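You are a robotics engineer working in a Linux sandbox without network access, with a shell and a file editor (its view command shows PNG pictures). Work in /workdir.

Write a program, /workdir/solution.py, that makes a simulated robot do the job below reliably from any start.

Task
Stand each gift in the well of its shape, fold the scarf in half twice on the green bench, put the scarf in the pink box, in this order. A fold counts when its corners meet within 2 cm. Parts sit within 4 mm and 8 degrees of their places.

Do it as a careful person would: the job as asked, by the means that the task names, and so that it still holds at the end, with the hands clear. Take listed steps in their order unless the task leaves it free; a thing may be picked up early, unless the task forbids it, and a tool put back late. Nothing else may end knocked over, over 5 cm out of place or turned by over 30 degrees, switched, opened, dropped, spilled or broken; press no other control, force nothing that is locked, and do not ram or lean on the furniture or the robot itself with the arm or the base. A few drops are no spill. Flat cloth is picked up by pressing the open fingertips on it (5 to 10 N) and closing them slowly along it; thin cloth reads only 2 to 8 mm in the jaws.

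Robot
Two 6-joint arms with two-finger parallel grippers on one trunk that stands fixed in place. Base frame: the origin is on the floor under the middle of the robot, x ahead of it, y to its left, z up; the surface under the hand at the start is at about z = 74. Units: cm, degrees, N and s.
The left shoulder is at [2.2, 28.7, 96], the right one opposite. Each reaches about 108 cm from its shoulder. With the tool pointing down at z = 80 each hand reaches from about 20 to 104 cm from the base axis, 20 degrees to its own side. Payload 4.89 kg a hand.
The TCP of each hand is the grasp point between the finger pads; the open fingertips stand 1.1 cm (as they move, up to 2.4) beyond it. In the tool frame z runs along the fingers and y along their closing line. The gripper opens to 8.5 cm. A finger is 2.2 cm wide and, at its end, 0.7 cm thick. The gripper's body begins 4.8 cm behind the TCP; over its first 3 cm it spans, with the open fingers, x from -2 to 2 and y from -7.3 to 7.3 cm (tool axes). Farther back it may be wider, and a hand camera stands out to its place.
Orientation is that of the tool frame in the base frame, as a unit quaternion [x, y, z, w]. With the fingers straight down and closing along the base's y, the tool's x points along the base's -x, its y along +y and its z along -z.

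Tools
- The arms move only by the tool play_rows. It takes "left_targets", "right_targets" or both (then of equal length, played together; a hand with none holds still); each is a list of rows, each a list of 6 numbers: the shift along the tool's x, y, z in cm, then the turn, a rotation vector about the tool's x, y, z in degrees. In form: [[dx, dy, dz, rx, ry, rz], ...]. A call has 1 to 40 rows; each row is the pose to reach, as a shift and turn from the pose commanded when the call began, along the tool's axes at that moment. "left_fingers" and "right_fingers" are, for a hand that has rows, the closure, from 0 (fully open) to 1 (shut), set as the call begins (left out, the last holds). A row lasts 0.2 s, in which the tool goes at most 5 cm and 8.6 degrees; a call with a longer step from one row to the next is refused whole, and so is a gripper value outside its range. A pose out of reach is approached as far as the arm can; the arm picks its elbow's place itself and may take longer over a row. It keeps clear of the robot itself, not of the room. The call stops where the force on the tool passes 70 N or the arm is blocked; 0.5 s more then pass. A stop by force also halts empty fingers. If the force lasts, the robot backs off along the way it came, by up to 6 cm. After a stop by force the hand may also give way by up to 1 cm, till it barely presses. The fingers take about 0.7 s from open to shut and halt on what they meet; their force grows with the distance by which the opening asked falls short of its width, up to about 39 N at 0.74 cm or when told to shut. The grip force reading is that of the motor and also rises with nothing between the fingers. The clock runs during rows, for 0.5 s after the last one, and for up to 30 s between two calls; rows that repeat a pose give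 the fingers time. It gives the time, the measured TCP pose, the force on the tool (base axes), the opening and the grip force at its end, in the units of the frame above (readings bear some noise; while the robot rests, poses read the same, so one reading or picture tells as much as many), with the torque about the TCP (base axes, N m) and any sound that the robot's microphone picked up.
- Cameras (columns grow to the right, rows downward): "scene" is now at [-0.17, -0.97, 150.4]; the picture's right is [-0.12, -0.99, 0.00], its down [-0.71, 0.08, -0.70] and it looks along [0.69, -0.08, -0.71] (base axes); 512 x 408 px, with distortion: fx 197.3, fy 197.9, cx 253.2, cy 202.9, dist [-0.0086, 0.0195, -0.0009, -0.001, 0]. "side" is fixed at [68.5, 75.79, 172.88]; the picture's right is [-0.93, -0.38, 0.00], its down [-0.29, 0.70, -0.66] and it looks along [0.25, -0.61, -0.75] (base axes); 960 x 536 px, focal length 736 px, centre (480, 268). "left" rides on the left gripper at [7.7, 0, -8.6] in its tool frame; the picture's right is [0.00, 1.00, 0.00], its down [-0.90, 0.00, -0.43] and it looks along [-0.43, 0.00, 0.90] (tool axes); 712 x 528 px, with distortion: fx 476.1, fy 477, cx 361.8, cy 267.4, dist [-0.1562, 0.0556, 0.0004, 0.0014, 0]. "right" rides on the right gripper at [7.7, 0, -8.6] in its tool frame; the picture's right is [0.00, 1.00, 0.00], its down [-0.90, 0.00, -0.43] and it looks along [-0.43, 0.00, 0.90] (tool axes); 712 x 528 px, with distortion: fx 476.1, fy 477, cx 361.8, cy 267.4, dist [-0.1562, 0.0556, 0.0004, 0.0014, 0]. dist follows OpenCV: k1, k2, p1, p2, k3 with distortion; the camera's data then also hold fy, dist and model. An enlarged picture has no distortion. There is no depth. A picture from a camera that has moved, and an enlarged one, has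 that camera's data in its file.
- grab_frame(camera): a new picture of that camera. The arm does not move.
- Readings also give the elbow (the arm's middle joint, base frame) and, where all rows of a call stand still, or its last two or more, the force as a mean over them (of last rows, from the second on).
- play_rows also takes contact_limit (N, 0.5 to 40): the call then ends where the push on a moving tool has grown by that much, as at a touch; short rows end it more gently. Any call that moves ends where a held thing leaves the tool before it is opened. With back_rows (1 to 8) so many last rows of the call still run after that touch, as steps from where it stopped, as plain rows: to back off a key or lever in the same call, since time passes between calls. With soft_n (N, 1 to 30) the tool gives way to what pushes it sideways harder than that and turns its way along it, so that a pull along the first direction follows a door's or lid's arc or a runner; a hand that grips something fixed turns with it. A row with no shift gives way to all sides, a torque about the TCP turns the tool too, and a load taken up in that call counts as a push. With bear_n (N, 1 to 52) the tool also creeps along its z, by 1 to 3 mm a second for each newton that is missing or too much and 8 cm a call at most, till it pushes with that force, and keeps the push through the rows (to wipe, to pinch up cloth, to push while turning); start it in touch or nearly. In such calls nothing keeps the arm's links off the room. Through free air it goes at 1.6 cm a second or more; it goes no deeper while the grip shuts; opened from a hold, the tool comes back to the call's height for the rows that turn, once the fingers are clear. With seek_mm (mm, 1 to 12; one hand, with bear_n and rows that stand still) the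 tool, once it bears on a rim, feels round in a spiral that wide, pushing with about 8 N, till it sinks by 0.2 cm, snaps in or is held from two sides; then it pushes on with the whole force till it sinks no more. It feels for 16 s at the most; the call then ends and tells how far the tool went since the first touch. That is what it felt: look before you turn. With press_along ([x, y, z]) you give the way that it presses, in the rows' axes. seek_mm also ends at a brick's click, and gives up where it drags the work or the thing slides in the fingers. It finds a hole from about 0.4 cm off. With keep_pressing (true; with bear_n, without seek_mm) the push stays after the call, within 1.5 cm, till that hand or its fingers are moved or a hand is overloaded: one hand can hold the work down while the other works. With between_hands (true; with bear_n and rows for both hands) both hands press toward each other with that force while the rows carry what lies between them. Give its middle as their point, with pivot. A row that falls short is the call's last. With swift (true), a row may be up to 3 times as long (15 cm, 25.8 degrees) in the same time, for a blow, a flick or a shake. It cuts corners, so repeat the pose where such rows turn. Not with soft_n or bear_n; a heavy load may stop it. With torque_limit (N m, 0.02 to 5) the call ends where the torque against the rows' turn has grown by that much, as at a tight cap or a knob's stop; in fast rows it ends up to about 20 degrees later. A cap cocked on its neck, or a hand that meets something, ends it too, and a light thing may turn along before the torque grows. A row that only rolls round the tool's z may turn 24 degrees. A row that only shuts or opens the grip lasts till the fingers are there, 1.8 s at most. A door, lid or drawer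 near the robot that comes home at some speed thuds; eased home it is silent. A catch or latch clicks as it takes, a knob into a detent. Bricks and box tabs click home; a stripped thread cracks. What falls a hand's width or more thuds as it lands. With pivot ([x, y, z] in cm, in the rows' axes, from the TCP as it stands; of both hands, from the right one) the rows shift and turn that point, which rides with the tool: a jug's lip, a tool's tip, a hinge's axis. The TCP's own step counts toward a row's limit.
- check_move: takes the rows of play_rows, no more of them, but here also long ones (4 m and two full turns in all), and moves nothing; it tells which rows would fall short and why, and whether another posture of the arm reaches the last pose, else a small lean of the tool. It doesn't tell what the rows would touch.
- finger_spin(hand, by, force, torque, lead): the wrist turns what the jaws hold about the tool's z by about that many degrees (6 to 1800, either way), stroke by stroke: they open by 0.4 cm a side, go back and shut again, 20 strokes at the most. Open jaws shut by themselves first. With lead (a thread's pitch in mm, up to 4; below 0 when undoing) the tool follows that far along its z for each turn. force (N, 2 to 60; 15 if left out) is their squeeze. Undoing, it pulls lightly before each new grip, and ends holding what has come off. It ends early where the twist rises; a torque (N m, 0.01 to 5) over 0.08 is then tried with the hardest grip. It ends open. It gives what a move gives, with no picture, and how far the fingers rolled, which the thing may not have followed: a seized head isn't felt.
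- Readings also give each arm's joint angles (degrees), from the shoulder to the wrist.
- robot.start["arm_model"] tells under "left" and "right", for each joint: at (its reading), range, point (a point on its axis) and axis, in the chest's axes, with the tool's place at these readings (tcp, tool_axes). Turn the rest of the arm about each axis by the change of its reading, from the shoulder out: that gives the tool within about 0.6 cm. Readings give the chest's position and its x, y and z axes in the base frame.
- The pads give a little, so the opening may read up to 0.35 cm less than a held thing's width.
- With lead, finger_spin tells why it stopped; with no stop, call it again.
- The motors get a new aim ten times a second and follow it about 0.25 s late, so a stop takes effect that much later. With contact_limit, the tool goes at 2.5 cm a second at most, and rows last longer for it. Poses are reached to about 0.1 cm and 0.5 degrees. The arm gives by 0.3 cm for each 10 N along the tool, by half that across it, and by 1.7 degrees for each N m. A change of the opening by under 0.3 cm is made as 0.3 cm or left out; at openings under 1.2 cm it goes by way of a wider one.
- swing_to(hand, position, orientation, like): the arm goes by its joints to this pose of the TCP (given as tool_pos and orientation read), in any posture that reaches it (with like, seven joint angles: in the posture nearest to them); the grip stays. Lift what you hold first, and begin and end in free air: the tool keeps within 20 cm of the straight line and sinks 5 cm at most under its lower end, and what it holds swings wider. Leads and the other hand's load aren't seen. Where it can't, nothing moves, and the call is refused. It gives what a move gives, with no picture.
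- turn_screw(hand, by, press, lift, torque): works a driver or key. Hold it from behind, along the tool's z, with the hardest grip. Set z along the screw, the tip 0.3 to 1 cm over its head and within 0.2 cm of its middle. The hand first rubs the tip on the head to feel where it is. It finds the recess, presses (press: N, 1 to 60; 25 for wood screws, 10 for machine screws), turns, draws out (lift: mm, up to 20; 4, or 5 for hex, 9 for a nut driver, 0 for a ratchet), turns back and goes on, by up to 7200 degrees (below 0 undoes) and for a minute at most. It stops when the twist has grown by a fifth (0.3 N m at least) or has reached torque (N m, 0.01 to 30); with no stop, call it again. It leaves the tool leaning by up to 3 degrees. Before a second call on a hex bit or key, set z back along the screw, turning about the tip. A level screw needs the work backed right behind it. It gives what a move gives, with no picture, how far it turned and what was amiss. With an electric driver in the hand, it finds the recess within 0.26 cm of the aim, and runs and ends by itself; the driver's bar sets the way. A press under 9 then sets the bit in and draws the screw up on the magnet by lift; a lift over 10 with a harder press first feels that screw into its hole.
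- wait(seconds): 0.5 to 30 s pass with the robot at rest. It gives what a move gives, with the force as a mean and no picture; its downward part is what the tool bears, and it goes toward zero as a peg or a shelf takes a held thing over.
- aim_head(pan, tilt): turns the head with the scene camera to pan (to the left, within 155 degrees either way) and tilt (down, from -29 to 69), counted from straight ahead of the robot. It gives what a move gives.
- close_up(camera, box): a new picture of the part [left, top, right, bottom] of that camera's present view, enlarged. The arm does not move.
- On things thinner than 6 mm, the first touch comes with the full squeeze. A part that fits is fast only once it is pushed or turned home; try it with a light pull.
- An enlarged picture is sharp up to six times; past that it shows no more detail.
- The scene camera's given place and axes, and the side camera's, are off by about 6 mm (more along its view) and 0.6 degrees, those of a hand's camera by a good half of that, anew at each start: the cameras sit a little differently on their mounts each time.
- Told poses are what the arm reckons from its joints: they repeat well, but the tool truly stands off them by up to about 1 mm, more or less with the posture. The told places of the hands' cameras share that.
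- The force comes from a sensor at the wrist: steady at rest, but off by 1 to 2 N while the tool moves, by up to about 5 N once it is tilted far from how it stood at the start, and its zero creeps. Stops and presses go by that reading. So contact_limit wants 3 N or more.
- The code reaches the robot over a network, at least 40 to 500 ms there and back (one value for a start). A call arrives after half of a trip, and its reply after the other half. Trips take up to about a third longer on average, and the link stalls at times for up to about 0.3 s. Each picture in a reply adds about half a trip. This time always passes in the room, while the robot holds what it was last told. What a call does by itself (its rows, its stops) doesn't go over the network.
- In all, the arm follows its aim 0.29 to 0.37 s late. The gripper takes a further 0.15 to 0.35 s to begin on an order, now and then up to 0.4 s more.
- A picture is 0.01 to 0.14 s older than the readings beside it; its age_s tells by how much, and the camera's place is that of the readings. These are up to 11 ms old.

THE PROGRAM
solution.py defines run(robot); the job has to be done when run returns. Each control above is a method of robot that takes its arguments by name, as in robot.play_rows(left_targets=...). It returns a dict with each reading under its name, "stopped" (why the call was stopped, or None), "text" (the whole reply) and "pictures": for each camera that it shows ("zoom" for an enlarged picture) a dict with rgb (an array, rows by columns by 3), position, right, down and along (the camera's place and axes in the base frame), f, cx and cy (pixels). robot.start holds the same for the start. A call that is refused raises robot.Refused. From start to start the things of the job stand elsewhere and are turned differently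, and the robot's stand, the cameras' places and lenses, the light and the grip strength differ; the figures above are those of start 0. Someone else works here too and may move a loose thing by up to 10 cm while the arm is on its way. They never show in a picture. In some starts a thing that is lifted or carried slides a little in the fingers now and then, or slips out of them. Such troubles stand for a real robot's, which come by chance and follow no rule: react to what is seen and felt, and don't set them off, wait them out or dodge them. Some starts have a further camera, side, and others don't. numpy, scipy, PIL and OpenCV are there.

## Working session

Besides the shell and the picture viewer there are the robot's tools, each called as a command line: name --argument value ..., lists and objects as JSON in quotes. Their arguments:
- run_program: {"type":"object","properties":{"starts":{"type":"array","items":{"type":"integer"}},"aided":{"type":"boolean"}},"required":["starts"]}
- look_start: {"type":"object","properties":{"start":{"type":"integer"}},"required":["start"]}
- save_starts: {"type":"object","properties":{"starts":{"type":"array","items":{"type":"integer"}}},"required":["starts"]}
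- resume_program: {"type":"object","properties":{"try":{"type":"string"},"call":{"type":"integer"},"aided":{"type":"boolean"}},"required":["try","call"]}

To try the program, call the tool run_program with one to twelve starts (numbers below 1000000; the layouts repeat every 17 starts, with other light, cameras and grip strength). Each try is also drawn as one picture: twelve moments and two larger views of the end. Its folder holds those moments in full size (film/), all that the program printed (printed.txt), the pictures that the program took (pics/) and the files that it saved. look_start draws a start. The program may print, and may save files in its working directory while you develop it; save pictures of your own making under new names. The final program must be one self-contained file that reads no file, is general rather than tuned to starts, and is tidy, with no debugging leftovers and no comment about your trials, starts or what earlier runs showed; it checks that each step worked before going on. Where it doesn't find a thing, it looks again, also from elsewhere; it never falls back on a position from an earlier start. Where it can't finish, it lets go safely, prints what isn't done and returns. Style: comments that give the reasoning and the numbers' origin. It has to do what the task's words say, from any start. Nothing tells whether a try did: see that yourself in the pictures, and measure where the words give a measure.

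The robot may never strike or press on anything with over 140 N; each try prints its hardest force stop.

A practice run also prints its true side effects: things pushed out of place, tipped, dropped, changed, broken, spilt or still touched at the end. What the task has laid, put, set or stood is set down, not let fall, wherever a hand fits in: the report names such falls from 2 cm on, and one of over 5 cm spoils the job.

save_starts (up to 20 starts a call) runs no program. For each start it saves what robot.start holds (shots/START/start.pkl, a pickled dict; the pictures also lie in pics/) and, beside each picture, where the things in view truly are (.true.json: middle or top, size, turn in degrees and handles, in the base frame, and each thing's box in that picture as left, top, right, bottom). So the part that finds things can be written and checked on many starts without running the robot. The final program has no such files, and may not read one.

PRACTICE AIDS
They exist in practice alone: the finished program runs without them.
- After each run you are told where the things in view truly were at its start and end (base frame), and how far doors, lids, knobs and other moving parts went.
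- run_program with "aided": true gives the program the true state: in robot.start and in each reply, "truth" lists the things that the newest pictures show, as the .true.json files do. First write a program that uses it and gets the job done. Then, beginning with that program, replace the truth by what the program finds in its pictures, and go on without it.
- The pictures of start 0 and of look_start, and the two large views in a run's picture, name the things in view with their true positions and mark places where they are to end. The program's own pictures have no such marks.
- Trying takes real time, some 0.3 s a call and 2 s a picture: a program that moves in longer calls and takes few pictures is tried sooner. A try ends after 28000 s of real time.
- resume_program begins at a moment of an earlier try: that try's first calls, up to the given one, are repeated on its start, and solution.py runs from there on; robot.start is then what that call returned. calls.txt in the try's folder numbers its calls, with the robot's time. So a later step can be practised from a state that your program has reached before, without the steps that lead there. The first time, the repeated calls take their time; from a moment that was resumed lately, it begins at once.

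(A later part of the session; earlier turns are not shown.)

```bash
cd /workdir && ls && wc -l src/*.py dev/*.py && cat src/a_core.py
```

```text
dev
pics
runs
shots
solution.py
src
start0
v
   260 src/a_core.py
    90 src/b_box.py
   115 src/c_gifts.py
    86 src/d_station.py
   234 src/e_place.py
   265 src/f_scarf.py
    53 dev/base.py
   111 dev/cl.py
    11 dev/data.py
    30 dev/e1.py
    15 dev/e10.py
    17 dev/e11.py
    27 dev/e12.py
    16 dev/e13.py
    19 dev/e14.py
    29 dev/e2.py
    10 dev/e3.py
    16 dev/e4.py
     9 dev/e5.py
    18 dev/e6.py
    26 dev/e7.py
    14 dev/e8.py
    23 dev/e9.py
    89 dev/g1.py
     2 dev/g2.py
     4 dev/g3.py
     4 dev/g4.py
     6 dev/g5.py
    54 dev/hook.py
    11 dev/lib.py
    43 dev/m1.py
    19 dev/m2.py
    13 dev/mont.py
    16 dev/s1.py
    14 dev/s2.py
    18 dev/s3.py
    34 dev/s4.py
    23 dev/s5.py
    19 dev/s6.py
    15 dev/s7.py
    10 dev/s8.py
    11 dev/summ.py
    12 dev/t1.py
    21 dev/t2.py
  1932 total
import copy
import itertools

import cv2
import numpy as np
from scipy.optimize import least_squares
from scipy.spatial.distance import cdist
from scipy.spatial.transform import Rotation
from scipy.stats import theilslopes

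# Lengths are in cm, angles in degrees and forces in N, in the robot's base frame.

UP = np.array([0.0, 0.0, 1.0])
SIDE = {"left": 1, "right": -1}
FULL_OPENING = 8.5


class Trouble(Exception):
    """A step did not work out."""


def turn(axis, angle):
    return Rotation.from_euler(axis, angle, degrees=True)


def heading(angle):
    return turn("z", angle).apply([1.0, 0.0, 0.0])


def wrap(angle, period=360.0):
    return (angle + period / 2) % period - period / 2


class Pose:
    """A place and an orientation; a * b is b, given in a's axes, in the frame that holds a."""

    def __init__(self, p=(0, 0, 0), r=None):
        self.p = np.array(p, float)
        self.r = Rotation.identity() if r is None else r

    def __mul__(self, other):
        return Pose(self.apply(other.p), self.r * other.r)

    def __add__(self, shift):
        return Pose(self.p + shift, self.r)

    def apply(self, points):
        return self.p + self.r.apply(points)

    def inv(self):
        return Pose(-self.r.inv().apply(self.p), self.r.inv())

    def at_height(self, z):
        return Pose([self.p[0], self.p[1], z], self.r)

    @property
    def yaw(self):
        x = self.r.apply([1, 0, 0])
        return np.degrees(np.arctan2(x[1], x[0]))

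    @property
    def tilt(self):
        return np.degrees(np.arccos(np.clip(self.r.apply(UP)[2], -1, 1)))


# ---------------------------------------------------------------- the hands

def fingers_down(yaw=0.0, lean=0.0):
    """At yaw 0 the jaws close along y and the camera is on the robot's side; lean tips the fingers away from it."""
    return turn("z", yaw) * turn("y", -lean) * Rotation.from_quat([0, 1, 0, 0])


def tip_length(opening):
    """How far the fingertips stand beyond the TCP; measured by touching the bench at these openings."""
    return np.interp(opening, [0, 1.7, 3.0, 4.3, 6.4, 8.5], [2.44, 2.42, 2.37, 2.22, 1.8, 1.1])


def tips_at(point, rotation, opening=0.0):
    """The TCP pose that puts the middle between the fingertips at this point."""
    return Pose(np.asarray(point, float) - rotation.apply(UP) * tip_length(opening), rotation)


def camera_at(point, yaw=0.0, slant=0.0):
    """The TCP pose that puts the hand's camera at this point, looking `slant` ahead of straight down."""
    rotation = fingers_down(yaw, slant - 25.5)      # on its mount the camera slants by 25.5 degrees
    return Pose(np.asarray(point, float) - rotation.apply([7.7, 0, -8.6]), rotation)


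class Arms:
    """Moves the hands along straight lines between poses and keeps the newest readings."""

    def __init__(self, robot):
        self.robot = robot
        self.now = robot.start

    def pose(self, hand):
        return Pose(self.now[hand + "_tool_pos"], Rotation.from_quat(self.now[hand + "_orientation"]))

    def opening(self, hand):
        return self.now[hand + "_grip_width"]

    def rows(self, hand, poses):
        back = self.pose(hand).inv()
        steps = [back * pose for pose in poses]
        return [[float(v) for v in (*s.p, *s.r.as_rotvec(degrees=True))] for s in steps]

    def move(self, paths, step=4.5, swing=8.0, opening=None, **options):
        """Takes each hand through its list of poses, at `step` cm and `swing` degrees a row at most.

        A pose given twice is a short halt, which keeps the lagging arm from cutting that corner.
        Returns why the move was stopped, or None.
        """
        last = {hand: self.pose(hand) for hand in paths}
        poses = {hand: [] for hand in paths}
        for goals in zip(*paths.values()):
            legs = {hand: last[hand].inv() * goal for hand, goal in zip(paths, goals)}
            count = max(max(np.linalg.norm(leg.p) / step, np.degrees(leg.r.magnitude()) / swing) for leg in legs.values())
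            count = max(1, int(np.ceil(count)))
            for hand, leg in legs.items():
                for share in np.arange(1, count + 1) / count:
                    poses[hand].append(last[hand] * Pose(leg.p * share, Rotation.from_rotvec(leg.r.as_rotvec() * share)))
                last[hand] = poses[hand][-1]
        if opening is not None:
            options.update({hand + "_fingers": float(np.clip(1 - opening / FULL_OPENING, 0, 1)) for hand in paths})
        for first in range(0, len(poses[hand]), 40):            # a call takes 40 rows
            targets = {hand + "_targets": self.rows(hand, poses[hand][first:first + 40]) for hand in paths}
            self.now = self.robot.play_rows(**targets, **options)
            if self.now["stopped"]:
                break
        return self.now["stopped"]

    def go(self, paths, **options):
        """A move through free air: nothing may stop it, and it has to arrive."""
        stopped = self.move(paths, **options)
        if stopped:
            raise Trouble("a move was stopped: " + stopped)
        for hand, path in paths.items():
            if np.linalg.norm(self.pose(hand).p - path[-1].p) > 2.0:
                raise Trouble(f"the {hand} hand did not get to {np.round(path[-1].p)}")

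    def settle(self, hand, goal):
        """Poses are reached to 1 mm but told to 0.1 mm, so what is left over can be taken out."""
        for _ in range(3):
            left_over = self.pose(hand).inv() * goal
            if np.linalg.norm(left_over.p) < 0.035 and np.degrees(left_over.r.magnitude()) < 0.5:
                return
            self.go({hand: [goal, goal]})

    def set_jaws(self, hands, opening):
        self.move({hand: [self.pose(hand)] for hand in hands}, opening=opening)

    def touch(self, hand, depth):
        """Goes down slowly by `depth` at most, till the tool meets something."""
        if not self.move({hand: [self.pose(hand) + -depth * UP]}, step=0.3, contact_limit=3.5):
            raise Trouble(f"the {hand} hand met no surface")

    def reaches(self, hand, poses):
        answer = self.robot.check_move(**{hand + "_targets": self.rows(hand, poses)})
        return "every row is in reach" in answer["text"]


# ---------------------------------------------------------------- pictures

class View:
    """A picture with its camera. `mount` is how the camera sits off its told place: shift and turn in its own axes."""

    def __init__(self, picture, mount=np.zeros(6)):
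        self.picture = picture
        told = np.array([picture["right"], picture["down"], picture["along"]], float)
        self.origin = np.array(picture["position"], float) + mount[:3] @ told
        self.axes = Rotation.from_rotvec(mount[3:], degrees=True).as_matrix() @ told
        self.focal = np.array([picture["f"], picture.get("fy") or picture["f"]])
        self.centre = np.array([picture["cx"], picture["cy"]])
        self.lens = np.zeros(5) if picture.get("dist") is None else np.array(picture["dist"], float)
        self.size = np.array(picture["rgb"].shape[1::-1])
        self.told = Pose(picture["position"], Rotation.from_matrix(told.T))
        self._tones = None

    @property
    def tones(self):
        """Log colours: in them shade, exposure and a colour cast are mere offsets."""
        if self._tones is None:
            self._tones = np.log(cv2.GaussianBlur(self.picture["rgb"].astype(np.float32), (0, 0), 0.8) + 8)
        return self._tones

    def project(self, points):
        local = (np.asarray(points) - self.origin) @ self.axes.T
        x, y = np.moveaxis(np.clip(local[..., :2] / np.maximum(local[..., 2:], 0.1), -3, 3), -1, 0)
        k1, k2, p1, p2, k3 = self.lens
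        rr = x * x + y * y
        scale = 1 + rr * (k1 + rr * (k2 + rr * k3))
        bent = [x * scale + 2 * p1 * x * y + p2 * (rr + 2 * x * x), y * scale + p1 * (rr + 2 * y * y) + 2 * p2 * x * y]
        return self.centre + self.focal * np.stack(bent, -1)

    def shows(self, pixels, margin=3):
        return ((pixels > margin) & (pixels < self.size - 1 - margin)).all(-1)


def sample(image, pixels):
    """The image's values at these (column, row) places, in an array of their shape."""
    flat = pixels.reshape(-1, 2).astype(np.float32)
    count, width = len(flat), 1024                              # remap wants a 2-D list of places
    grid = np.resize(flat, (-(-count // width), width, 2))
    values = cv2.remap(image, grid, None, cv2.INTER_LINEAR, borderMode=cv2.BORDER_REPLICATE)
    return values.reshape((-1,) + image.shape[2:])[:count].reshape(pixels.shape[:-1] + image.shape[2:])


def plan_grid(centre, half, pitch):
    """Points of a level plane round `centre`: x grows with the row, y with the column."""
    xs, ys = (np.arange(-round(h / pitch), round(h / pitch) + 1) * pitch for h in half)
    return np.stack(np.meshgrid(xs, ys, [0.0], indexing="ij"), -1)[:, :, 0] + centre


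def unit(vectors):
    return vectors / np.maximum(np.linalg.norm(vectors, axis=-1, keepdims=True), 1e-9)


def edge_normals(view, points, along):
    """Pixels of points on edges that run `along`, and the unit normals to these edges in the picture."""
    pixels = view.project(points)
    tangent = unit(view.project(points + 0.01 * along) - pixels)
    return pixels, tangent[..., ::-1] * [1, -1]


def strongest_step(view, pixels, normals, reach, strength):
    """Looks `reach` pixels either way along each normal for the strongest step in tone.

    Returns where it is, to a fraction of a pixel, and how strong; `strength` rates the changes in tone.
    """
    offsets = np.arange(-reach - 1.5, reach + 1.6, 0.5)
    tones = sample(view.tones, pixels[:, None] + normals[:, None] * offsets[:, None])
    steps = strength(tones[:, 4:] - tones[:, :-4])
    best, each = steps[:, 1:-1].argmax(1) + 1, np.arange(len(pixels))
    before, peak, after = steps[each, best - 1], steps[each, best], steps[each, best + 1]
    offset = offsets[best + 2] + 0.25 * np.clip((before - after) / np.minimum(before - 2 * peak + after, -1e-6), -1, 1)
    return pixels + normals * offset[:, None], peak * view.shows(pixels, reach + 2)


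# ---------------------------------------------------------------- shapes

def rectangle(x, y, bevel=0.0):
    """Outlines run anticlockwise, seen from above."""
    half = np.array([[x / 2, y / 2 - bevel], [x / 2 - bevel, y / 2], [bevel - x / 2, y / 2], [-x / 2, y / 2 - bevel]])
    corners = np.vstack([half, -half])
    return corners if bevel else corners[::2]


def oval(x, y, sides=16):
    angles = np.arange(sides) * 2 * np.pi / sides
    return np.c_[-np.sin(angles) * x / 2, np.cos(angles) * y / 2]


def along_outline(outline, z, pitch):
    """Points about `pitch` apart on a level outline, and its direction at each."""
    points, directions = [], []
    for a, b in zip(outline, np.roll(outline, -1, 0)):
        count = max(1, int(np.linalg.norm(b - a) / pitch))
        points += [[*(a + (b - a) * share), z] for share in (np.arange(count) + 0.5) / count]
        directions += [[*unit(b - a), 0.0]] * count
    return np.array(points), np.array(directions)
```

```bash
cd /workdir && cat src/f_scarf.py && cat dev/g5.py dev/hook.py dev/build.sh
```

```text
# ---------------------------------------------------------------- steps 2 and 3: the scarf
# A pinch from above gathers the cloth and crumples its corners. So the edge to be lifted is first slid out over the
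# bench's front edge, where the jaws can take it flat, by its two faces.
# Poses are in the bench's frame: its origin is on that edge, x leads in over the bench, y to the left.

BOTH = ("left", "right")
SCARF = 36.0            # its side, measured in pictures
OVERHANG = 2.4          # so much of it stands out over the edge, drooping but little
PITCH = 0.15            # of the plan views


class Piece:
    """The smallest rectangle round the scarf as it lies on the bench."""

    def __init__(self, outline):
        (x, y), sides, angle = cv2.minAreaRect(outline.astype(np.float32))
        sides = np.add(sides, PITCH)            # the outline runs through the middles of the outermost cells
        self.depth, self.width = sides if abs(wrap(angle, 180)) < 45 else sides[::-1]
        self.pose = Pose([x, y, 0], turn("z", wrap(angle, 90)))

    def completed(self, depth):
        """At its true depth. What is missing hangs over the edge; what is too much is a ripple, seen at a slant."""
        whole = copy.copy(self)
        whole.depth, whole.pose = depth, self.pose * Pose([-abs(self.depth - depth) / 2, 0, 0])
        return whole

    def corner(self, far, side):
        return self.pose.apply([far * self.depth / 2, side * self.width / 2, 0])


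def jaws_ahead(hand, pitch, toe=0.0):
    """One finger over the other, pitched up from straight down; the camera is outside, the tips toed in."""
    return turn("y", -pitch) * turn("x", -SIDE[hand] * toe) * fingers_down(-90 * SIDE[hand])


def largest_patch(mask):
    count, labels, stats, _ = cv2.connectedComponentsWithStats(mask.astype(np.uint8))
    return labels == 1 + stats[1:, cv2.CC_STAT_AREA].argmax() if count > 1 else np.zeros(mask.shape, bool)


class ScarfFolder:
    def __init__(self, station):
        self.station, self.arms = station, station.arms
        self.frame = self.find_edge()

    # ---- looking

    def plan_tints(self, view, grid):
        """The tints at these points against the bench's, and which of the points the picture shows."""
        pixels = view.project(grid)
        tints = tint(sample(view.tones, pixels)) - self.station.bench_tint(view)
        return cv2.GaussianBlur(tints.astype(np.float32), (0, 0), 1), view.shows(pixels) & (pixels[..., 1] < FINGER_ROW)

    def find_edge(self):
        """The bench's frame: on the line where the green ends before the box, abreast of the box's left wall."""
        box = self.station.box
        for ahead in (-20, -28, -14):
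            place = box.p + [ahead, 8, 0]
            grid = plan_grid(place + [-5, 0, 0], (12, 16), PITCH)
            tints, shown = self.plan_tints(self.station.look_at(place, 36, 0), grid)
            green = largest_patch(shown & (np.linalg.norm(tints, axis=-1) < 0.13))
            rows, columns = green.argmax(0), np.arange(green.shape[1])
            ends = grid[rows, columns][(rows > 0) & shown[rows - 1, columns]]
            if len(ends) > len(columns) / 2:
                y = box.apply([0, BOX_SIZE[1] / 2, 0])[1]
                slope, x = theilslopes(ends[:, 0], ends[:, 1] - y, method="joint")[:2]
                note("edge", x, y, slope, np.median(np.abs(x + slope * (ends[:, 1] - y) - ends[:, 0])))
                if np.median(np.abs(x + slope * (ends[:, 1] - y) - ends[:, 0])) < 0.2:
                    return Pose([x - PITCH / 2, y, self.station.level], turn("z", -np.degrees(np.arctan(slope))))
        raise Trouble("the bench's front edge was not found")

    def measure(self, near, in_box=False):
        """Looks at the scarf, from more places if need be, till all of its outline has been seen."""
        self.station.park("left")
        grid = plan_grid(np.array([34.0, 5.0, BOX_FLOOR * in_box + 0.1]), (33.75, 50), PITCH)
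        points = self.frame.apply(grid.reshape(-1, 3)).reshape(grid.shape)
        box_sides = np.abs(self.station.box.inv().apply(points.reshape(-1, 3)) - COMPARTMENT).reshape(grid.shape)
        wanted = box_sides[..., :2].max(-1) < 14 if in_box else grid[..., 1] > -25
        known, blue = ~wanted, np.zeros(wanted.shape, bool)
        elsewhere = [np.array([x, y, 0.0]) for x, y in ((15, 25), (40, 25), (10, -10), (45, -10))]
        for _ in range(5):
            view = self.station.look_at(self.frame.apply(near + np.array([5, -5, 0])), 46, 24)
            tints, shown = self.plan_tints(view, points)
            blue |= shown & ~known & (tints[..., 1] > 0.42)      # border and ground have 0.8, white and pink under 0.3
            known |= shown
            patch = cv2.morphologyEx(blue.astype(np.uint8), cv2.MORPH_OPEN, np.ones((3, 3)))
            patch = largest_patch(cv2.morphologyEx(patch, cv2.MORPH_CLOSE, np.ones((11, 11))))   # bridges the stripe
            unseen = (cv2.dilate(patch.astype(np.uint8), np.ones((7, 7))) > 0) & ~known
            if patch.sum() * PITCH ** 2 < 40:
                near = elsewhere.pop(0) if elsewhere else near
            elif unseen.any():
                near = np.median(grid[unseen], 0)
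            else:
                piece = Piece(grid[patch][:, :2])
                note("  piece", piece.pose.p[:2], round(piece.pose.yaw, 1), round(piece.depth, 2), round(piece.width, 2), "views", _ + 1)
                peek(self, "true", False)
                return piece
        raise Trouble("the scarf was not found")

    # ---- sliding it over the bench

    def on_bench(self, paths):
        return {hand: [self.frame * pose for pose in path] for hand, path in paths.items()}

    def slide(self, grips, way, spread=0.0):
        """Presses the open fingertips on the scarf and takes it along `way`, a list of its poses.

        `grips` are the hands' poses in the scarf's own frame; `spread` moves them apart to draw it smooth.
        """
        for hand in ("right", "left"):
            self.station.travel(hand, self.frame * way[0] * grips[hand] + 10 * UP, FULL_OPENING)
        self.arms.go(self.on_bench({hand: [way[0] * grip + 1.6 * UP] * 2 for hand, grip in grips.items()}))
        paths = {}
        for hand, grip in grips.items():
            self.arms.touch(hand, 2.5)
            grip = grip.at_height(self.arms.pose(hand).p[2] - self.frame.p[2]) + [0, SIDE[hand] * spread, 0]
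            paths[hand] = [pose * grip for pose in way[1:]]
        stopped = self.arms.move(self.on_bench(paths), step=1.5, bear_n=4)
        note("  slid", stopped, [(self.arms.now[h + "_wrist_force"], self.arms.pose(h).p - (self.frame * paths[h][-1]).p) for h in paths])
        self.hands_off()

    def hands_off(self):
        """Lifts both hands and parts them, so that neither arm is in the other's way."""
        shifts = {hand: ([0, 0, 3], [0, 0, 11], [0, 10 * SIDE[hand], 13]) for hand in BOTH}
        self.arms.go({hand: [self.arms.pose(hand) + shift for shift in shifts[hand]] for hand in BOTH}, step=3)

    def line_up(self, piece, depth, y, grips, spread=0.0):
        """Slides the scarf till its near side stands out over the edge, square to it. Returns how it lies then."""
        goal = Pose([depth / 2 - OVERHANG, y, 0])
        for attempt in range(4):
            whole = piece.completed(depth)
            if all(abs(whole.corner(-1, side)[0] + OVERHANG) < 0.55 for side in (1, -1)) and abs(whole.pose.p[1] - y) < 2:
                if attempt or not spread:
                    return whole
            self.slide(grips(1 if goal.p[0] > whole.pose.p[0] else -1), [whole.pose, goal], spread)
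            piece = self.measure(goal.p + [2, 0, 0])
        raise Trouble("the scarf could not be lined up with the bench's edge")

    # ---- lifting it

    def take_hem(self, places, rotation):
        """Shuts each hand on the overhanging cloth at its y. `rotation(hand, pitch)` is how the hand is turned."""
        def at(x, z, pitch, wide=0):
            return {hand: tips_at([x, y + wide * SIDE[hand], z], rotation(hand, pitch)) for hand, y in places.items()}

        for hand, pose in reversed(at(-4.2, 14, 30, 4).items()):
            self.station.travel(hand, self.frame * pose, 7.25)
        # At 62 degrees the lower finger passes under the drooping hem, and the upper one clears the bench.
        self.arms.go(self.on_bench({hand: [pose] * 2 for hand, pose in at(-4.2, 2, 62).items()}))
        self.arms.go(self.on_bench({hand: [pose] * 2 for hand, pose in at(0, 0.7, 62).items()}), step=2)
        for opening in (2.5, 0.0):
            self.arms.move({hand: [self.arms.pose(hand)] * 4 for hand in places}, opening=opening)
        note("  hem", [(self.arms.opening(h), self.arms.now[h + "_wrist_force"]) for h in places])
        if not all(0.06 < self.arms.opening(hand) < 1.0 for hand in places):
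            self.arms.set_jaws(places, 7.25)
            self.arms.go(self.on_bench({hand: [at(-4.2, 2, 62)[hand], at(-4.2, 14, 30, 4)[hand]] for hand in places}))
            raise Trouble("the jaws did not catch the hem")

    def fold(self, piece):
        """Lays the near corners on the far ones."""
        toe = 0 if piece.width > 25 else 15         # on the narrow piece the wrists would meet
        near = {hand: piece.corner(-1, SIDE[hand]) - [0, 2 * SIDE[hand], 0] for hand in BOTH}
        self.take_hem({hand: near[hand][1] for hand in BOTH}, lambda hand, pitch: jaws_ahead(hand, pitch, toe))
        pulls, arcs, corners = {}, {}, {}
        for hand in BOTH:
            def at(x, z, pitch):
                return tips_at([x, near[hand][1], z], jaws_ahead(hand, pitch, toe))

            flap = -near[hand][0]                   # the cloth beyond the fingertips
            radius = SCARF / 2 - flap
            # Drawn out taut, the scarf slides toward the robot till its middle lies some 2.5 cm in from the edge.
            out = np.array([2.8 - radius * np.cos(0.4), radius * np.sin(0.4)])
            far_hem = SCARF - flap - np.linalg.norm(out) - 0.25
            pulls[hand] = [at(-3.2, 2, 62), at(*out, 50), at(*out, 50)]
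            # The arc is a little tighter than the cloth is long, so that it doesn't drag the lower half.
            crease = far_hem - SCARF / 2
            arcs[hand] = [at(crease - 0.97 * radius * np.cos(a), 0.85 * radius * np.sin(a), np.interp(a, [0.4, np.pi], [50, -10]))
                          for a in np.linspace(0.6, np.pi - 0.35, 7)] + [at(far_hem - flap, 1.0, -10)] * 2
            corners[hand] = at(far_hem - 1.2, 0, 0) + [0, 0.7 * SIDE[hand], 0]
            note("  fold", hand, "flap", round(flap, 2), "far", round(far_hem, 2), "y", near[hand][1])
        self.arms.go(self.on_bench(pulls), step=1.5)
        peek(self, "pulled")
        self.arms.go(self.on_bench(arcs), step=2)
        peek(self, "over")
        note("  held", [self.arms.opening(h) for h in BOTH])
        self.release(corners)
        return self.measure(np.array([11, piece.pose.p[1], 0]))

    def release(self, corners):
        """Lets go. The corners keep the bend that the jaws gave them, so the shut fingers pat them flat."""
        self.arms.move({hand: [self.arms.pose(hand)] * 4 for hand in BOTH}, opening=FULL_OPENING)
        self.arms.go(self.on_bench({hand: [corners[hand] + [-2, 0, 5]] for hand in BOTH}), step=2)
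        peek(self, "released")
        self.arms.set_jaws(BOTH, 0.0)
        self.arms.go(self.on_bench({hand: [corners[hand] + [-2, 0, 2.5], corners[hand] + UP] for hand in BOTH}), step=1)
        self.arms.move({hand: [self.arms.pose(hand)] * 6 for hand in BOTH}, bear_n=3)
        note("  pat", [(self.arms.now[h + "_wrist_force"], self.arms.pose(h).p - (self.frame * corners[h]).p) for h in BOTH])
        self.hands_off()

    def put_in_box(self, piece):
        """Takes all four layers near their open corner and lays the scarf in the box, far corner first."""
        y = piece.corner(-1, -1)[1] + 3.2
        self.take_hem({"right": y}, lambda hand, pitch: jaws_ahead("left", pitch))
        # Hanging from there, the scarf runs away from the fingers at 32 degrees to its side. It is bent about the
        # level line across that way, so that it neither twists nor fans out.
        def hung(point, bend, yaw=0):
            bent = Rotation.from_rotvec(bend * heading(32 + 90), degrees=True) * jaws_ahead("left", 90)
            return tips_at(point, turn("z", yaw) * bent)

        start = np.array([0, y, 0])
        lift = [hung(start + along * heading(32) + up * UP, bend)
                for along, up, bend in ((0.5, 4, 40), (6, 12, 70), (12, 19, 85), (13, 24, 85))]
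        self.arms.go(self.on_bench({"right": lift}), step=2)
        peek(self, "hang")
        box, end = self.station.box, COMPARTMENT + [4.3, -6.5, 0]
        lay = [box * hung(end + along * heading(32 + 90) + up * UP, bend, 90)
               for along, up, bend in ((28, 24, 85), (26, 20, 85), (19, 16, 80), (12, 10, 75), (5, 4.5, 70))]
        last = [box * tips_at(end + shift, turn("z", 90) * jaws_ahead("left", pitch))
                for shift, pitch in (([0, 0, 1.6], 22), ([0, -1.5, 5], 20), ([0, -2, 14], 10))]
        self.arms.go({"right": lay[:2]}, step=2.5, swing=6)
        self.arms.go({"right": lay[2:] + last[:1]}, step=1.5)
        peek(self, "laid")
        note("  held", self.arms.opening("right"))
        self.arms.move({"right": last[:1] * 4}, opening=3.8)
        self.arms.go({"right": last[1:]}, step=2)
        return self.measure(self.frame.inv().apply(box.apply(COMPARTMENT)), in_box=True)

    def first_fold(self):
        piece = self.measure(np.array([18.0, 25.0, 0.0]))
        y = max(piece.pose.p[1], 24.5)      # turned about its middle, the folded scarf sweeps 20 cm round it

        def corners(lead):
            return {hand: tips_at([12 * lead, 11.5 * SIDE[hand], 0], fingers_down(), FULL_OPENING) for hand in BOTH}

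        return self.fold(self.line_up(piece, SCARF, y, corners, 0.45))

    def quarter_turn(self, piece, grips, xs):
        """Turns the piece clockwise till its left side is the far one; its middle passes through `xs` meanwhile."""
        shares, y = np.linspace(0, 1, 11), piece.pose.p[1]
        xs = np.interp(shares, np.linspace(0, 1, len(xs) + 2), [piece.pose.p[0], *xs, piece.width / 2 - OVERHANG])
        self.slide(grips, [Pose([x, y, 0], turn("z", piece.pose.yaw * (1 - share) - 90 * share)) for x, share in zip(xs, shares)])
        turned = {hand: Pose(r=turn("z", -90)) * grip for hand, grip in grips.items()}
        return self.line_up(self.measure(np.array([piece.width / 2, y, 0])), piece.width, y, lambda lead: turned)

    def second_fold(self, piece):
        ends = {hand: tips_at([0, 10 * SIDE[hand], 0], fingers_down(45 - 45 * SIDE[hand]), FULL_OPENING) for hand in BOTH}
        piece.width = SCARF
        return self.fold(self.quarter_turn(piece, ends, (16.3, 18.4, 18.8, 18.0)))

    def pack(self, piece):
        grips = {"left": tips_at([0, 6.0, 0], turn("x", -22) * fingers_down(-75), FULL_OPENING),
                 "right": tips_at([0, -4.4, 0], turn("x", 22) * fingers_down(90), FULL_OPENING)}
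        piece = self.quarter_turn(piece, grips, (11.8, 10.6, 9.0))
        note("TURNED", self.arms.now["clock"], self.station.robot.n)
        self.put_in_box(piece)

    def run(self):
        piece = self.first_fold()
        note("FOLD 1", self.arms.now["clock"], self.station.robot.n)
        piece = self.second_fold(piece)
        note("FOLD 2", self.arms.now["clock"], self.station.robot.n)
        self.pack(piece)
        note("DONE", self.arms.now["clock"])
def run(robot):
    R,S,F=restore(robot,'023_start3')
    try:
        F.release({h:tips_at([20.28-1.2,26+SIDE[h]*16.55,0],jaws_ahead(h,0)) for h in BOTH})
        p=F.second_fold(F.measure(np.array([11,26.,0]))); note('FOLD 2',R.n); F.pack(p)
    except Trouble as e: note('TROUBLE',e,R.n); R.grab_frame(camera='scene')


# ======================= development only
import pickle as _pk, builtins as _b
_log=open('log.txt','w')
def note(*a): _b.print(*a,file=_log,flush=True)
np.set_printoptions(precision=2,suppress=True,linewidth=200)
REC=None
def err(gift,pose):
    t=REC.truth.get(gift.name)
    if not t: return ''
    e=pose.apply([0,0,gift.height/2])-t['centre']
    return 'err %s tilt %s%s'%(e,t.get('tilt'),'' if gift.name in REC.seen else ' (old)')
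class Rec:
    def __init__(s,robot):
        global REC; REC=s
        s.r=robot; s.start=robot.start; s.Refused=robot.Refused; s.n=0; s.truth={t['name']:t for t in robot.start.get('truth',[]) if 'top' not in t}; s.seen={}; s.last=robot.start; s.k=0; s.job=None
    def __getattr__(s,name):
        f=getattr(s.r,name)
        def g(**kw):
            rep=f(**kw); s.n+=1
            if 'right_tool_pos' in rep and name!='check_move':
                s.last=rep
                if rep['stopped'] and 'as much as was asked' not in rep['stopped']: note('   STOP call',s.n,rep['clock'],rep['stopped'])
                x=[l for l in rep['text'].split('\n') if 'sound' in l or 'hear' in l or 'thud' in l]
                if x: note('   SOUND',s.n,x)
            if rep.get('pictures'):
                s.seen={t['name']:t for t in rep.get('truth',[]) if 'top' not in t}
                for n,t in s.seen.items():
                    o=s.truth.get(n)
                    if o and 'centre' in t and np.linalg.norm(np.subtract(o['centre'],t['centre']))>.6 and n in WELLS and t.get('foot_top_z',[99])[0]<74.1: note('   MOVED',n,o['centre'],t['centre'],t.get('tilt'),'call',s.n,'pic',s.k)
                s.truth.update(s.seen)
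                p=dict(list(rep['pictures'].values())[0]); p['rgb']=cv2.imencode('.png',p['rgb'][...,::-1])[1]
                import sys; fr=sys._getframe(1); chain=[]
                while fr and len(chain)<6: chain.append(fr.f_code.co_name); fr=fr.f_back
                j=s.job; b=getattr(j,'box',None)
                _pk.dump({'pic':p,'truth':rep.get('truth'),'call':s.n,'tag':' '.join(c for c in chain if c not in('look','look_at','run')),'last':{k:v for k,v in s.last.items() if k not in('pictures','truth','arm_model')},
                          'mount':getattr(j,'mount',None),'bench':getattr(j,'level',None),'box':b and (b.p,b.yaw)},open('p%03d.pkl'%s.k,'wb')); s.k+=1
            return rep
        return g
def peek(F,tag,shoot=True):
    if 'truth' not in REC.start: return
    if shoot: REC.grab_frame(camera='scene')
    t=REC.seen.get('scarf')
    if not t: note('    ',tag,'not seen'); return
    c=F.frame.inv().apply(t['own_corners']); d=cdist(c,c)[np.triu_indices(4,1)]
    note('    ',tag,np.round(c,1).tolist(),'d',np.round(d,1).tolist(),'top',round(t.get('top_z',0)-F.frame.p[2],1))
def restore(robot,run):
    import glob,re
    R=Rec(robot); R.start.setdefault('truth',[]); S=Station.__new__(Station); R.job=S; S.robot=R; S.arms=Arms(R)
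    d=_pk.load(open(sorted(glob.glob(f'/workdir/runs/{run}/p[0-9]*.pkl'))[-1],'rb')); S.mount=d['mount']; S.level=d['bench']; S.box=Pose(d['box'][0],turn('z',d['box'][1]))
    F=ScarfFolder.__new__(ScarfFolder); F.station=S; F.arms=S.arms
    e=[l for l in open(f'/workdir/runs/{run}/log.txt') if l.startswith('edge')][-1]; note(e.strip()); x,y,sl=map(float,e.split()[1:4]); F.frame=Pose([x-PITCH/2,y,S.level],turn('z',-np.degrees(np.arctan(sl))))
    return R,S,F
cd /workdir; cat src/a_core.py src/b_box.py src/c_gifts.py src/d_station.py src/e_place.py src/f_scarf.py dev/hook.py dev/$1.py > solution.py; python3 -c "import ast;ast.parse(open('solution.py').read())"; date
```

```bash
cd /workdir && cat src/b_box.py src/c_gifts.py src/d_station.py
```

```text
# ---------------------------------------------------------------- the pink box
# Its frame stands on the bench under its middle, with y along its length, away from the wells.
# All sizes were measured in pictures from several sides.

BOX_SIZE = (24.5, 36.7)
BOX_RIM, BOX_FLOOR, INSERT_TOP, WELL_FLOOR = 3.0, 0.4, 2.2, 1.2     # heights over the bench
INSERT_EDGE = -6.0                                                  # the insert fills the box up to this y
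COMPARTMENT = np.array([0.0, 6.0, BOX_FLOOR])                       # middle of the rest, 24 cm square
WELLS = {   # middle and rim; each rim stands 1.2 mm off its gift
    "locket box": ((-8.7, -9.36), oval(3.04, 4.44)),
    "scarf ring": ((-2.9, -9.36), oval(2.44, 2.44)),
    "pill box": ((2.9, -9.36), oval(3.44, 3.44)),
    "ring box": ((8.7, -9.36), rectangle(3.84, 3.84)),
    "brooch box": ((-5.8, -14.76), oval(4.27, 4.27, 6)),
    "lipstick case": ((0.0, -14.76), rectangle(2.34, 2.34)),
    "scent bottle": ((5.8, -14.76), rectangle(2.04, 4.04)),
}
BENCH_GREEN, BOX_PINK, INSERT_CREAM, WELL_SHADE = (80, 110, 85), (210, 170, 170), (190, 178, 155), (125, 116, 100)


def brightness_and_tint(tones):
    """Tints count double: unlike brightness, they do not change in the shade of an arm."""
    mean = tones.mean(-1, keepdims=True)
    return (0.5 * mean + 2.0 * (tones - mean)).astype(np.float32)


def box_drawing(pitch):
    """The box from above, with a strip of bench round it."""
    grid = plan_grid(np.zeros(3), np.array(BOX_SIZE) / 2 + 2.5, pitch)
    drawing = np.full(grid.shape, BENCH_GREEN, np.uint8)

    def paint(outline, colour):
        corners = (outline - grid[0, 0, :2])[:, ::-1] / pitch
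        cv2.fillPoly(drawing, [np.int32(corners * 16)], colour, cv2.LINE_AA, 4)

    paint(rectangle(*BOX_SIZE), BOX_PINK)
    paint(rectangle(23.8, 12.0) + [0, INSERT_EDGE - 6.0], INSERT_CREAM)
    for middle, rim in WELLS.values():
        paint(rim + middle, WELL_SHADE)
    return brightness_and_tint(np.log(drawing + 8.0))


def match_box(view, middle, half, pitch, yaws):
    """Slides and turns the drawing over the picture. Returns the best pose and its correlation."""
    drawing = box_drawing(pitch)
    tones = brightness_and_tint(view.tones)
    level = plan_grid(np.zeros(3), np.add(half, np.array(drawing.shape[:2]) * pitch / 2), pitch)
    best = (-1.0, None)
    for yaw in yaws:
        grid = turn("z", yaw).apply(level.reshape(-1, 3)).reshape(level.shape) + middle
        scores = cv2.matchTemplate(sample(tones, view.project(grid + INSERT_TOP * UP)), drawing, cv2.TM_CCOEFF_NORMED)
        _, score, _, (column, row) = cv2.minMaxLoc(scores)
        if score > best[0]:
            best = (score, Pose(grid[row + len(drawing) // 2, column + drawing.shape[1] // 2], turn("z", yaw)))
    return best[1], best[0]


def fit_wells(pictures, box, mount, names, calibrate=False):
    """Lays the rims of these wells on the pictures' edges.

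    With `calibrate` the camera's mount is fitted as well, which takes views from several sides.
    Returns the box, the mount and the share of the rims that was found in its place.
    """
    rims = [along_outline(WELLS[name][1] + WELLS[name][0], INSERT_TOP, 0.3) for name in names]
    points, along = (np.vstack(part) for part in zip(*rims))

    def unpack(x):
        return Pose(box.p + [x[0], x[1], 0], turn("z", x[2]) * box.r), x[3:] if calibrate else mount

    def misses(x):
        pose, guess = unpack(x)
        off = [((View(picture, guess).project(pose.apply(points)) - found) * normals).sum(1)[clear]
               for picture, (found, normals, clear) in zip(pictures, edges)]
        return np.concatenate(off + [x * 0.5])      # a weak pull to the told values fixes what no view shows

    x = np.r_[0.0, 0.0, 0.0, mount if calibrate else []]
    for reach in (0.7, 0.45, 0.25, 0.12, 0.08):
        pose, guess = unpack(x)
        edges = []
        for view in (View(picture, guess) for picture in pictures):
            pixels, normals = edge_normals(view, pose.apply(points), pose.r.apply(along))
            scale = view.focal[0] / np.linalg.norm(pose.apply(points).mean(0) - view.origin)
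            # Seen from above these normals point into the well, which is darker than the insert's top.
            found, step = strongest_step(view, pixels, normals, max(2, round(reach * scale)), lambda d: -d.mean(-1))
            edges.append((found, normals, step > 0.025))
        fit = least_squares(misses, x, loss="cauchy", f_scale=max(0.5, 4 * reach))
        x = fit.x
    return (*unpack(x), (np.abs(fit.fun[:-len(x)]) < 1.2).sum() / (len(points) * len(pictures)))


# ---------------------------------------------------------------- the gifts

class Gift:
    """A prism with bevelled ends. Its frame is in the middle of its foot, turned as it stands in its well."""

    def __init__(self, name, colour, outline, size, body, bevel, period, grips, grip_height=1.2, circle=None):
        self.name, self.tint, self.period = name, np.array(colour), period
        self.grips, self.grip_height = grips, grip_height
        self.height = circle[1] if circle else body
        levels = [(0.1, 0.0), (0.0, 0.15), (0.0, body - bevel), (bevel, body)]
        self.rings = np.array([[[x, y, z] for x, y in outline(*np.subtract(size, 2 * inset))] for inset, z in levels])
        self.circle = np.c_[oval(circle[0], circle[0]), [circle[1]] * 16] if circle else np.zeros((0, 3))
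        self.hull = np.vstack([along_outline(outline(*size), z, 0.4)[0] for z in (0.0, body / 2, body)] + [self.circle])
        self.middle = np.array([0.0, 0.0, body / 2])

    def in_well(self):
        """The part of it that shows over the insert."""
        part = copy.copy(self)
        part.rings = np.maximum(self.rings, [-np.inf, -np.inf, INSERT_TOP - WELL_FLOOR])
        return part

    def edges(self, pose, view):
        """Points on the edges that this view shows, and the edges' directions."""
        corners = pose.apply(self.rings.reshape(-1, 3))
        contour = corners[cv2.convexHull(view.project(corners).astype(np.float32), returnPoints=False)[:, 0]]
        shoulder, up = pose.apply(self.rings[2]), pose.r.apply(UP)
        lines = [np.stack([loop, np.roll(loop, -1, 0)], 1) for loop in (contour, shoulder, pose.apply(self.circle))]
        facing = (np.cross(lines[1][:, 1] - shoulder, up) * (view.origin - shoulder)).sum(1) > 0
        lines = np.vstack([lines[0], lines[1][facing], lines[2][:len(lines[2]) * int(up @ (view.origin - pose.p) > 0)]])
        steps = lines[:, 1] - lines[:, 0]
        ends = np.cumsum(np.linalg.norm(np.cross(steps, unit(view.origin - pose.p)), axis=1))
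        place = np.interp((np.arange(70) + 0.5) / 70 * ends[-1], np.r_[0, ends], np.arange(len(ends) + 1))
        line = place.astype(int)
        return lines[line, 0] + steps[line] * (place - line)[:, None], unit(steps[line])


WHITE = np.array([0.17, 0.14])     # tints are taken against the bench's
FINGER_ROW = 340                    # from this row down, the fingers stand in a hand's picture
ANY_WAY = range(0, 180, 15)
GIFTS = [   # period: the turn after which it looks the same; grips: (width, directions in which the jaws may close)
    Gift("ring box", (1.1, 0.2), lambda x, y: rectangle(x, y, 0.3), (3.6, 3.6), 3.0, 0.25, 90, [(3.6, (0, 90))]),
    Gift("pill box", (0.25, -0.1), oval, (3.2, 3.2), 2.4, 0.15, 0, [(3.2, ANY_WAY)]),
    Gift("scarf ring", (0.15, 0.1), oval, (2.2, 2.2), 2.4, 0.05, 0, [(2.2, ANY_WAY)], circle=(1.36, 2.4)),
    Gift("locket box", (-0.15, 0.9), oval, (2.8, 4.2), 2.6, 0.35, 180, [(2.8, (0,)), (4.2, (90,))]),
    Gift("brooch box", (-0.65, -0.3), lambda x, y: oval(x, y, 6), (4.0, 4.0), 2.7, 0.3, 60, [(3.46, (0, 60, 120))]),
    Gift("scent bottle", (0.8, 0.3), lambda x, y: rectangle(x, y, 0.3), (1.8, 3.8), 3.25, 0.25, 180, [(1.8, (0,)), (3.8, (90,))],
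         circle=(1.1, 4.3)),
    Gift("lipstick case", (0.1, 0.05), lambda x, y: rectangle(x, y, 0.15), (2.1, 2.1), 6.4, 0.1, 90, [(2.1, (0, 90))], 3.3),
]


def edge_support(view, points, along, shifts, slack):
    """For each shift of these edges: how much of them lies on steps in tone that run their way, from 0 to 1."""
    normals = edge_normals(view, points, along)[1]
    normals *= max(1.3, slack * view.focal[0] / np.linalg.norm(points[0] - view.origin))
    pixels = view.project(points + shifts[:, None])
    across, lengthwise = (np.linalg.norm(sample(view.tones, pixels + way) - sample(view.tones, pixels - way), axis=-1)
                          for way in (normals, normals[:, ::-1] * [1, -1]))
    support = np.maximum(across - lengthwise, 0) / (across + lengthwise + 0.1)      # 0.1 is well over the grain
    return (support * view.shows(pixels)).mean(1)


def fit_gift(view, gift, pose, ways, axis, swing):
    """Searches from coarse to fine for the pose in which the gift's edges lie best on the picture's.

    It is shifted by up to each of `ways` and turned by up to `swing` about `axis`. Returns the pose and its support.
    """
    ways, turn_step = np.array(ways, float), 10.0
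    count = max(2, round(np.linalg.norm(ways, axis=1).max() / 0.15))
    for _ in range(3):
        shifts = np.array(list(itertools.product(np.linspace(-1, 1, 2 * count + 1), repeat=len(ways)))) @ ways
        middle, best = pose.apply(gift.middle), (-1.0, None)
        for angle in np.arange(-round(swing / turn_step), round(swing / turn_step) + 1) * turn_step:
            turned = Pose(middle, Rotation.from_rotvec(angle * np.array(axis), degrees=True) * pose.r) * Pose(-gift.middle)
            support = edge_support(view, *gift.edges(turned, view), shifts, 0.6 * np.linalg.norm(ways, axis=1).max() / count)
            if support.max() > best[0]:
                best = (support.max(), turned + shifts[support.argmax()])
        pose, ways, count = best[1], ways / count, 3
        swing, turn_step = min(swing, turn_step * 0.67), turn_step / 3
    return pose, best[0]


def tint(tones):
    return tones[..., [0, 2]] - tones[..., [1]]


def tint_error(view, gift, pose, bench_tint):
    """How far the gift's tint is from its own, which glare may wash out by two thirds toward that of white."""
    outline = view.project(pose.apply(gift.hull))
    inside = outline.mean(0) + np.multiply.outer([0.5, 0.8], outline - outline.mean(0))
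    seen = np.median(tint(sample(view.tones, inside)).reshape(-1, 2), 0) - bench_tint
    return min(np.linalg.norm(seen - WHITE - share * (gift.tint - WHITE)) for share in np.linspace(0.33, 1, 9))


def odd_spots(view, grid):
    """The places of a plan grid, 0.25 cm fine, where something of a gift's size stands out from its surroundings."""
    pixels = view.project(grid)
    looks = sample(brightness_and_tint(view.tones), pixels)
    looks = np.clip((looks - np.median(looks, (0, 1))) * 50 + 128, 0, 255).astype(np.uint8)
    odd = np.linalg.norm(looks.astype(np.float32) - cv2.medianBlur(looks, 45), axis=-1) / 50
    odd = cv2.GaussianBlur(np.minimum(odd, 0.5), (0, 0), 3.5)
    peaks = (odd == cv2.dilate(odd, np.ones((15, 15)))) & (odd > 0.15)
    return grid[peaks & view.shows(pixels, 15) & (pixels[..., 1] < FINGER_ROW)]


def hand_clearance(pose, opening, points):
    """The least distance from the gripper to these points."""
    local = pose.inv().apply(points)
    behind = tip_length(opening) - local[:, 2]
    half_x = np.interp(behind, [0, 3.5, 5, 7.2, 9], [1.1, 1.2, 1.5, 2.0, 3.8])
    half_y = opening / 2 + np.interp(behind, [0, 1.3, 3.7, 5.5, 9], [0.8, 1.0, 2.2, 3.2, 3.4])
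    gaps = np.c_[np.abs(local[:, 0]) - half_x, np.abs(local[:, 1]) - half_y, -behind]
    return np.linalg.norm(np.maximum(gaps, 0), axis=1).min()


# ---------------------------------------------------------------- the bench

class Station:
    """The robot at its bench. All measuring is done with the right hand's camera, calibrated on the box."""

    def __init__(self, robot):
        self.robot, self.arms = robot, Arms(robot)
        self.camera_in_hand = self.arms.pose("right").inv() * View(robot.start["pictures"]["right"]).told
        self.mount = np.zeros(6)
        self.level = 74.0           # the bench's height as told, until it has been touched
        self.box = None

    def look(self):
        return View(self.robot.grab_frame(camera="right")["pictures"]["right"], self.mount)

    def hand_in(self, view):
        """The right hand's pose at the moment of this picture."""
        return view.told * self.camera_in_hand.inv()

    def travel(self, hand, goal, opening=None):
        """Takes an empty hand there, over the tops of all things: the tallest stands 7.6 cm high, in its well."""
        here = self.arms.pose(hand)
        safe = self.level + 8.6 + tip_length(0)
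        if here.p[2] < safe - 0.3:
            self.arms.go({hand: [here.at_height(safe)] * 2}, step=3)
        self.arms.go({hand: [goal.at_height(max(goal.p[2], safe))] + [goal] * 3}, opening=opening)

    def look_at(self, point, height, slant):
        """A picture with this point in its middle; where the arm is too short, from nearer and at more of a slant."""
        for slant in range(slant, 56, 8):
            pose = camera_at(point + height * np.array([-np.tan(np.radians(slant)), 0, 1]), 0, slant)
            if self.arms.reaches("right", [pose]):
                self.travel("right", pose, FULL_OPENING)
                return self.look()
        raise Trouble(f"there is no view of {np.round(point)}")

    def park(self, hand):
        self.travel(hand, Pose([48, 48 * SIDE[hand], self.level + 28], fingers_down()), FULL_OPENING)

    def spot_box(self):
        """Finds the box to about 2 cm with the head's camera, and looks round if it is not in the first picture."""
        picture = self.robot.start["pictures"]["scene"]
        for pan in (0, -30, 30, None):
            box, match = match_box(View(picture), [85, 0, self.level], (45, 60), 1.0, range(0, 360, 8))
            if match > 0.5:
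                return box
            if pan is not None:
                self.park("left")
                self.park("right")
                self.robot.aim_head(pan=pan, tilt=45)
                picture = self.robot.grab_frame(camera="scene")["pictures"]["scene"]
        raise Trouble("the pink box was not found")

    def sight_box(self, near):
        """Finds the box to a few millimetres with the hand's camera. Returns it and the picture."""
        for height, reach in ((36, 12), (44, 20)):
            view = self.look_at(near.apply([-3, -6, 0]), height, 8)
            box, match = match_box(view, near.p, (reach, reach), 0.4, near.yaw + np.arange(-24, 25, 2))
            if match > 0.45:
                return box, view
        raise Trouble("the hand's camera does not show the pink box")

    def survey(self):
        """Feels for the bench's height, then fits the box and the camera's mount to views of the wells from three sides."""
        box = self.spot_box()
        self.park("left")
        box, view = self.sight_box(box)
        self.travel("right", tips_at(box.apply(COMPARTMENT + [-5, 0, 1.5]), fingers_down(), FULL_OPENING))
        self.arms.touch("right", 3.5)
        self.level = self.arms.pose("right").p[2] - tip_length(FULL_OPENING) - BOX_FLOOR
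        box, pictures = box.at_height(self.level), [view.picture]
        for yaw, place in ((90, [-1, -15.5, 15]), (0, [-5, -12, 15]), (-90, [-4, -8.5, 15])):
            self.travel("right", Pose(box.apply(place), fingers_down(yaw)))
            pictures.append(self.look().picture)
        self.box, self.mount, found = fit_wells(pictures, box, self.mount, list(WELLS), calibrate=True)
        note("cal", self.box.p, self.box.yaw, self.mount, found, self.level)
        if found < 0.5:
            raise Trouble("the wells were not made out")

    def bench_tint(self, view):
        """The bench's tint in this picture: the commonest one among the greenish."""
        tints = tint(view.tones[:FINGER_ROW:4, ::4]).reshape(-1, 2)
        green = tints[tints.sum(1) <= np.percentile(tints.sum(1), 30)]
        return np.median(green, 0)
```

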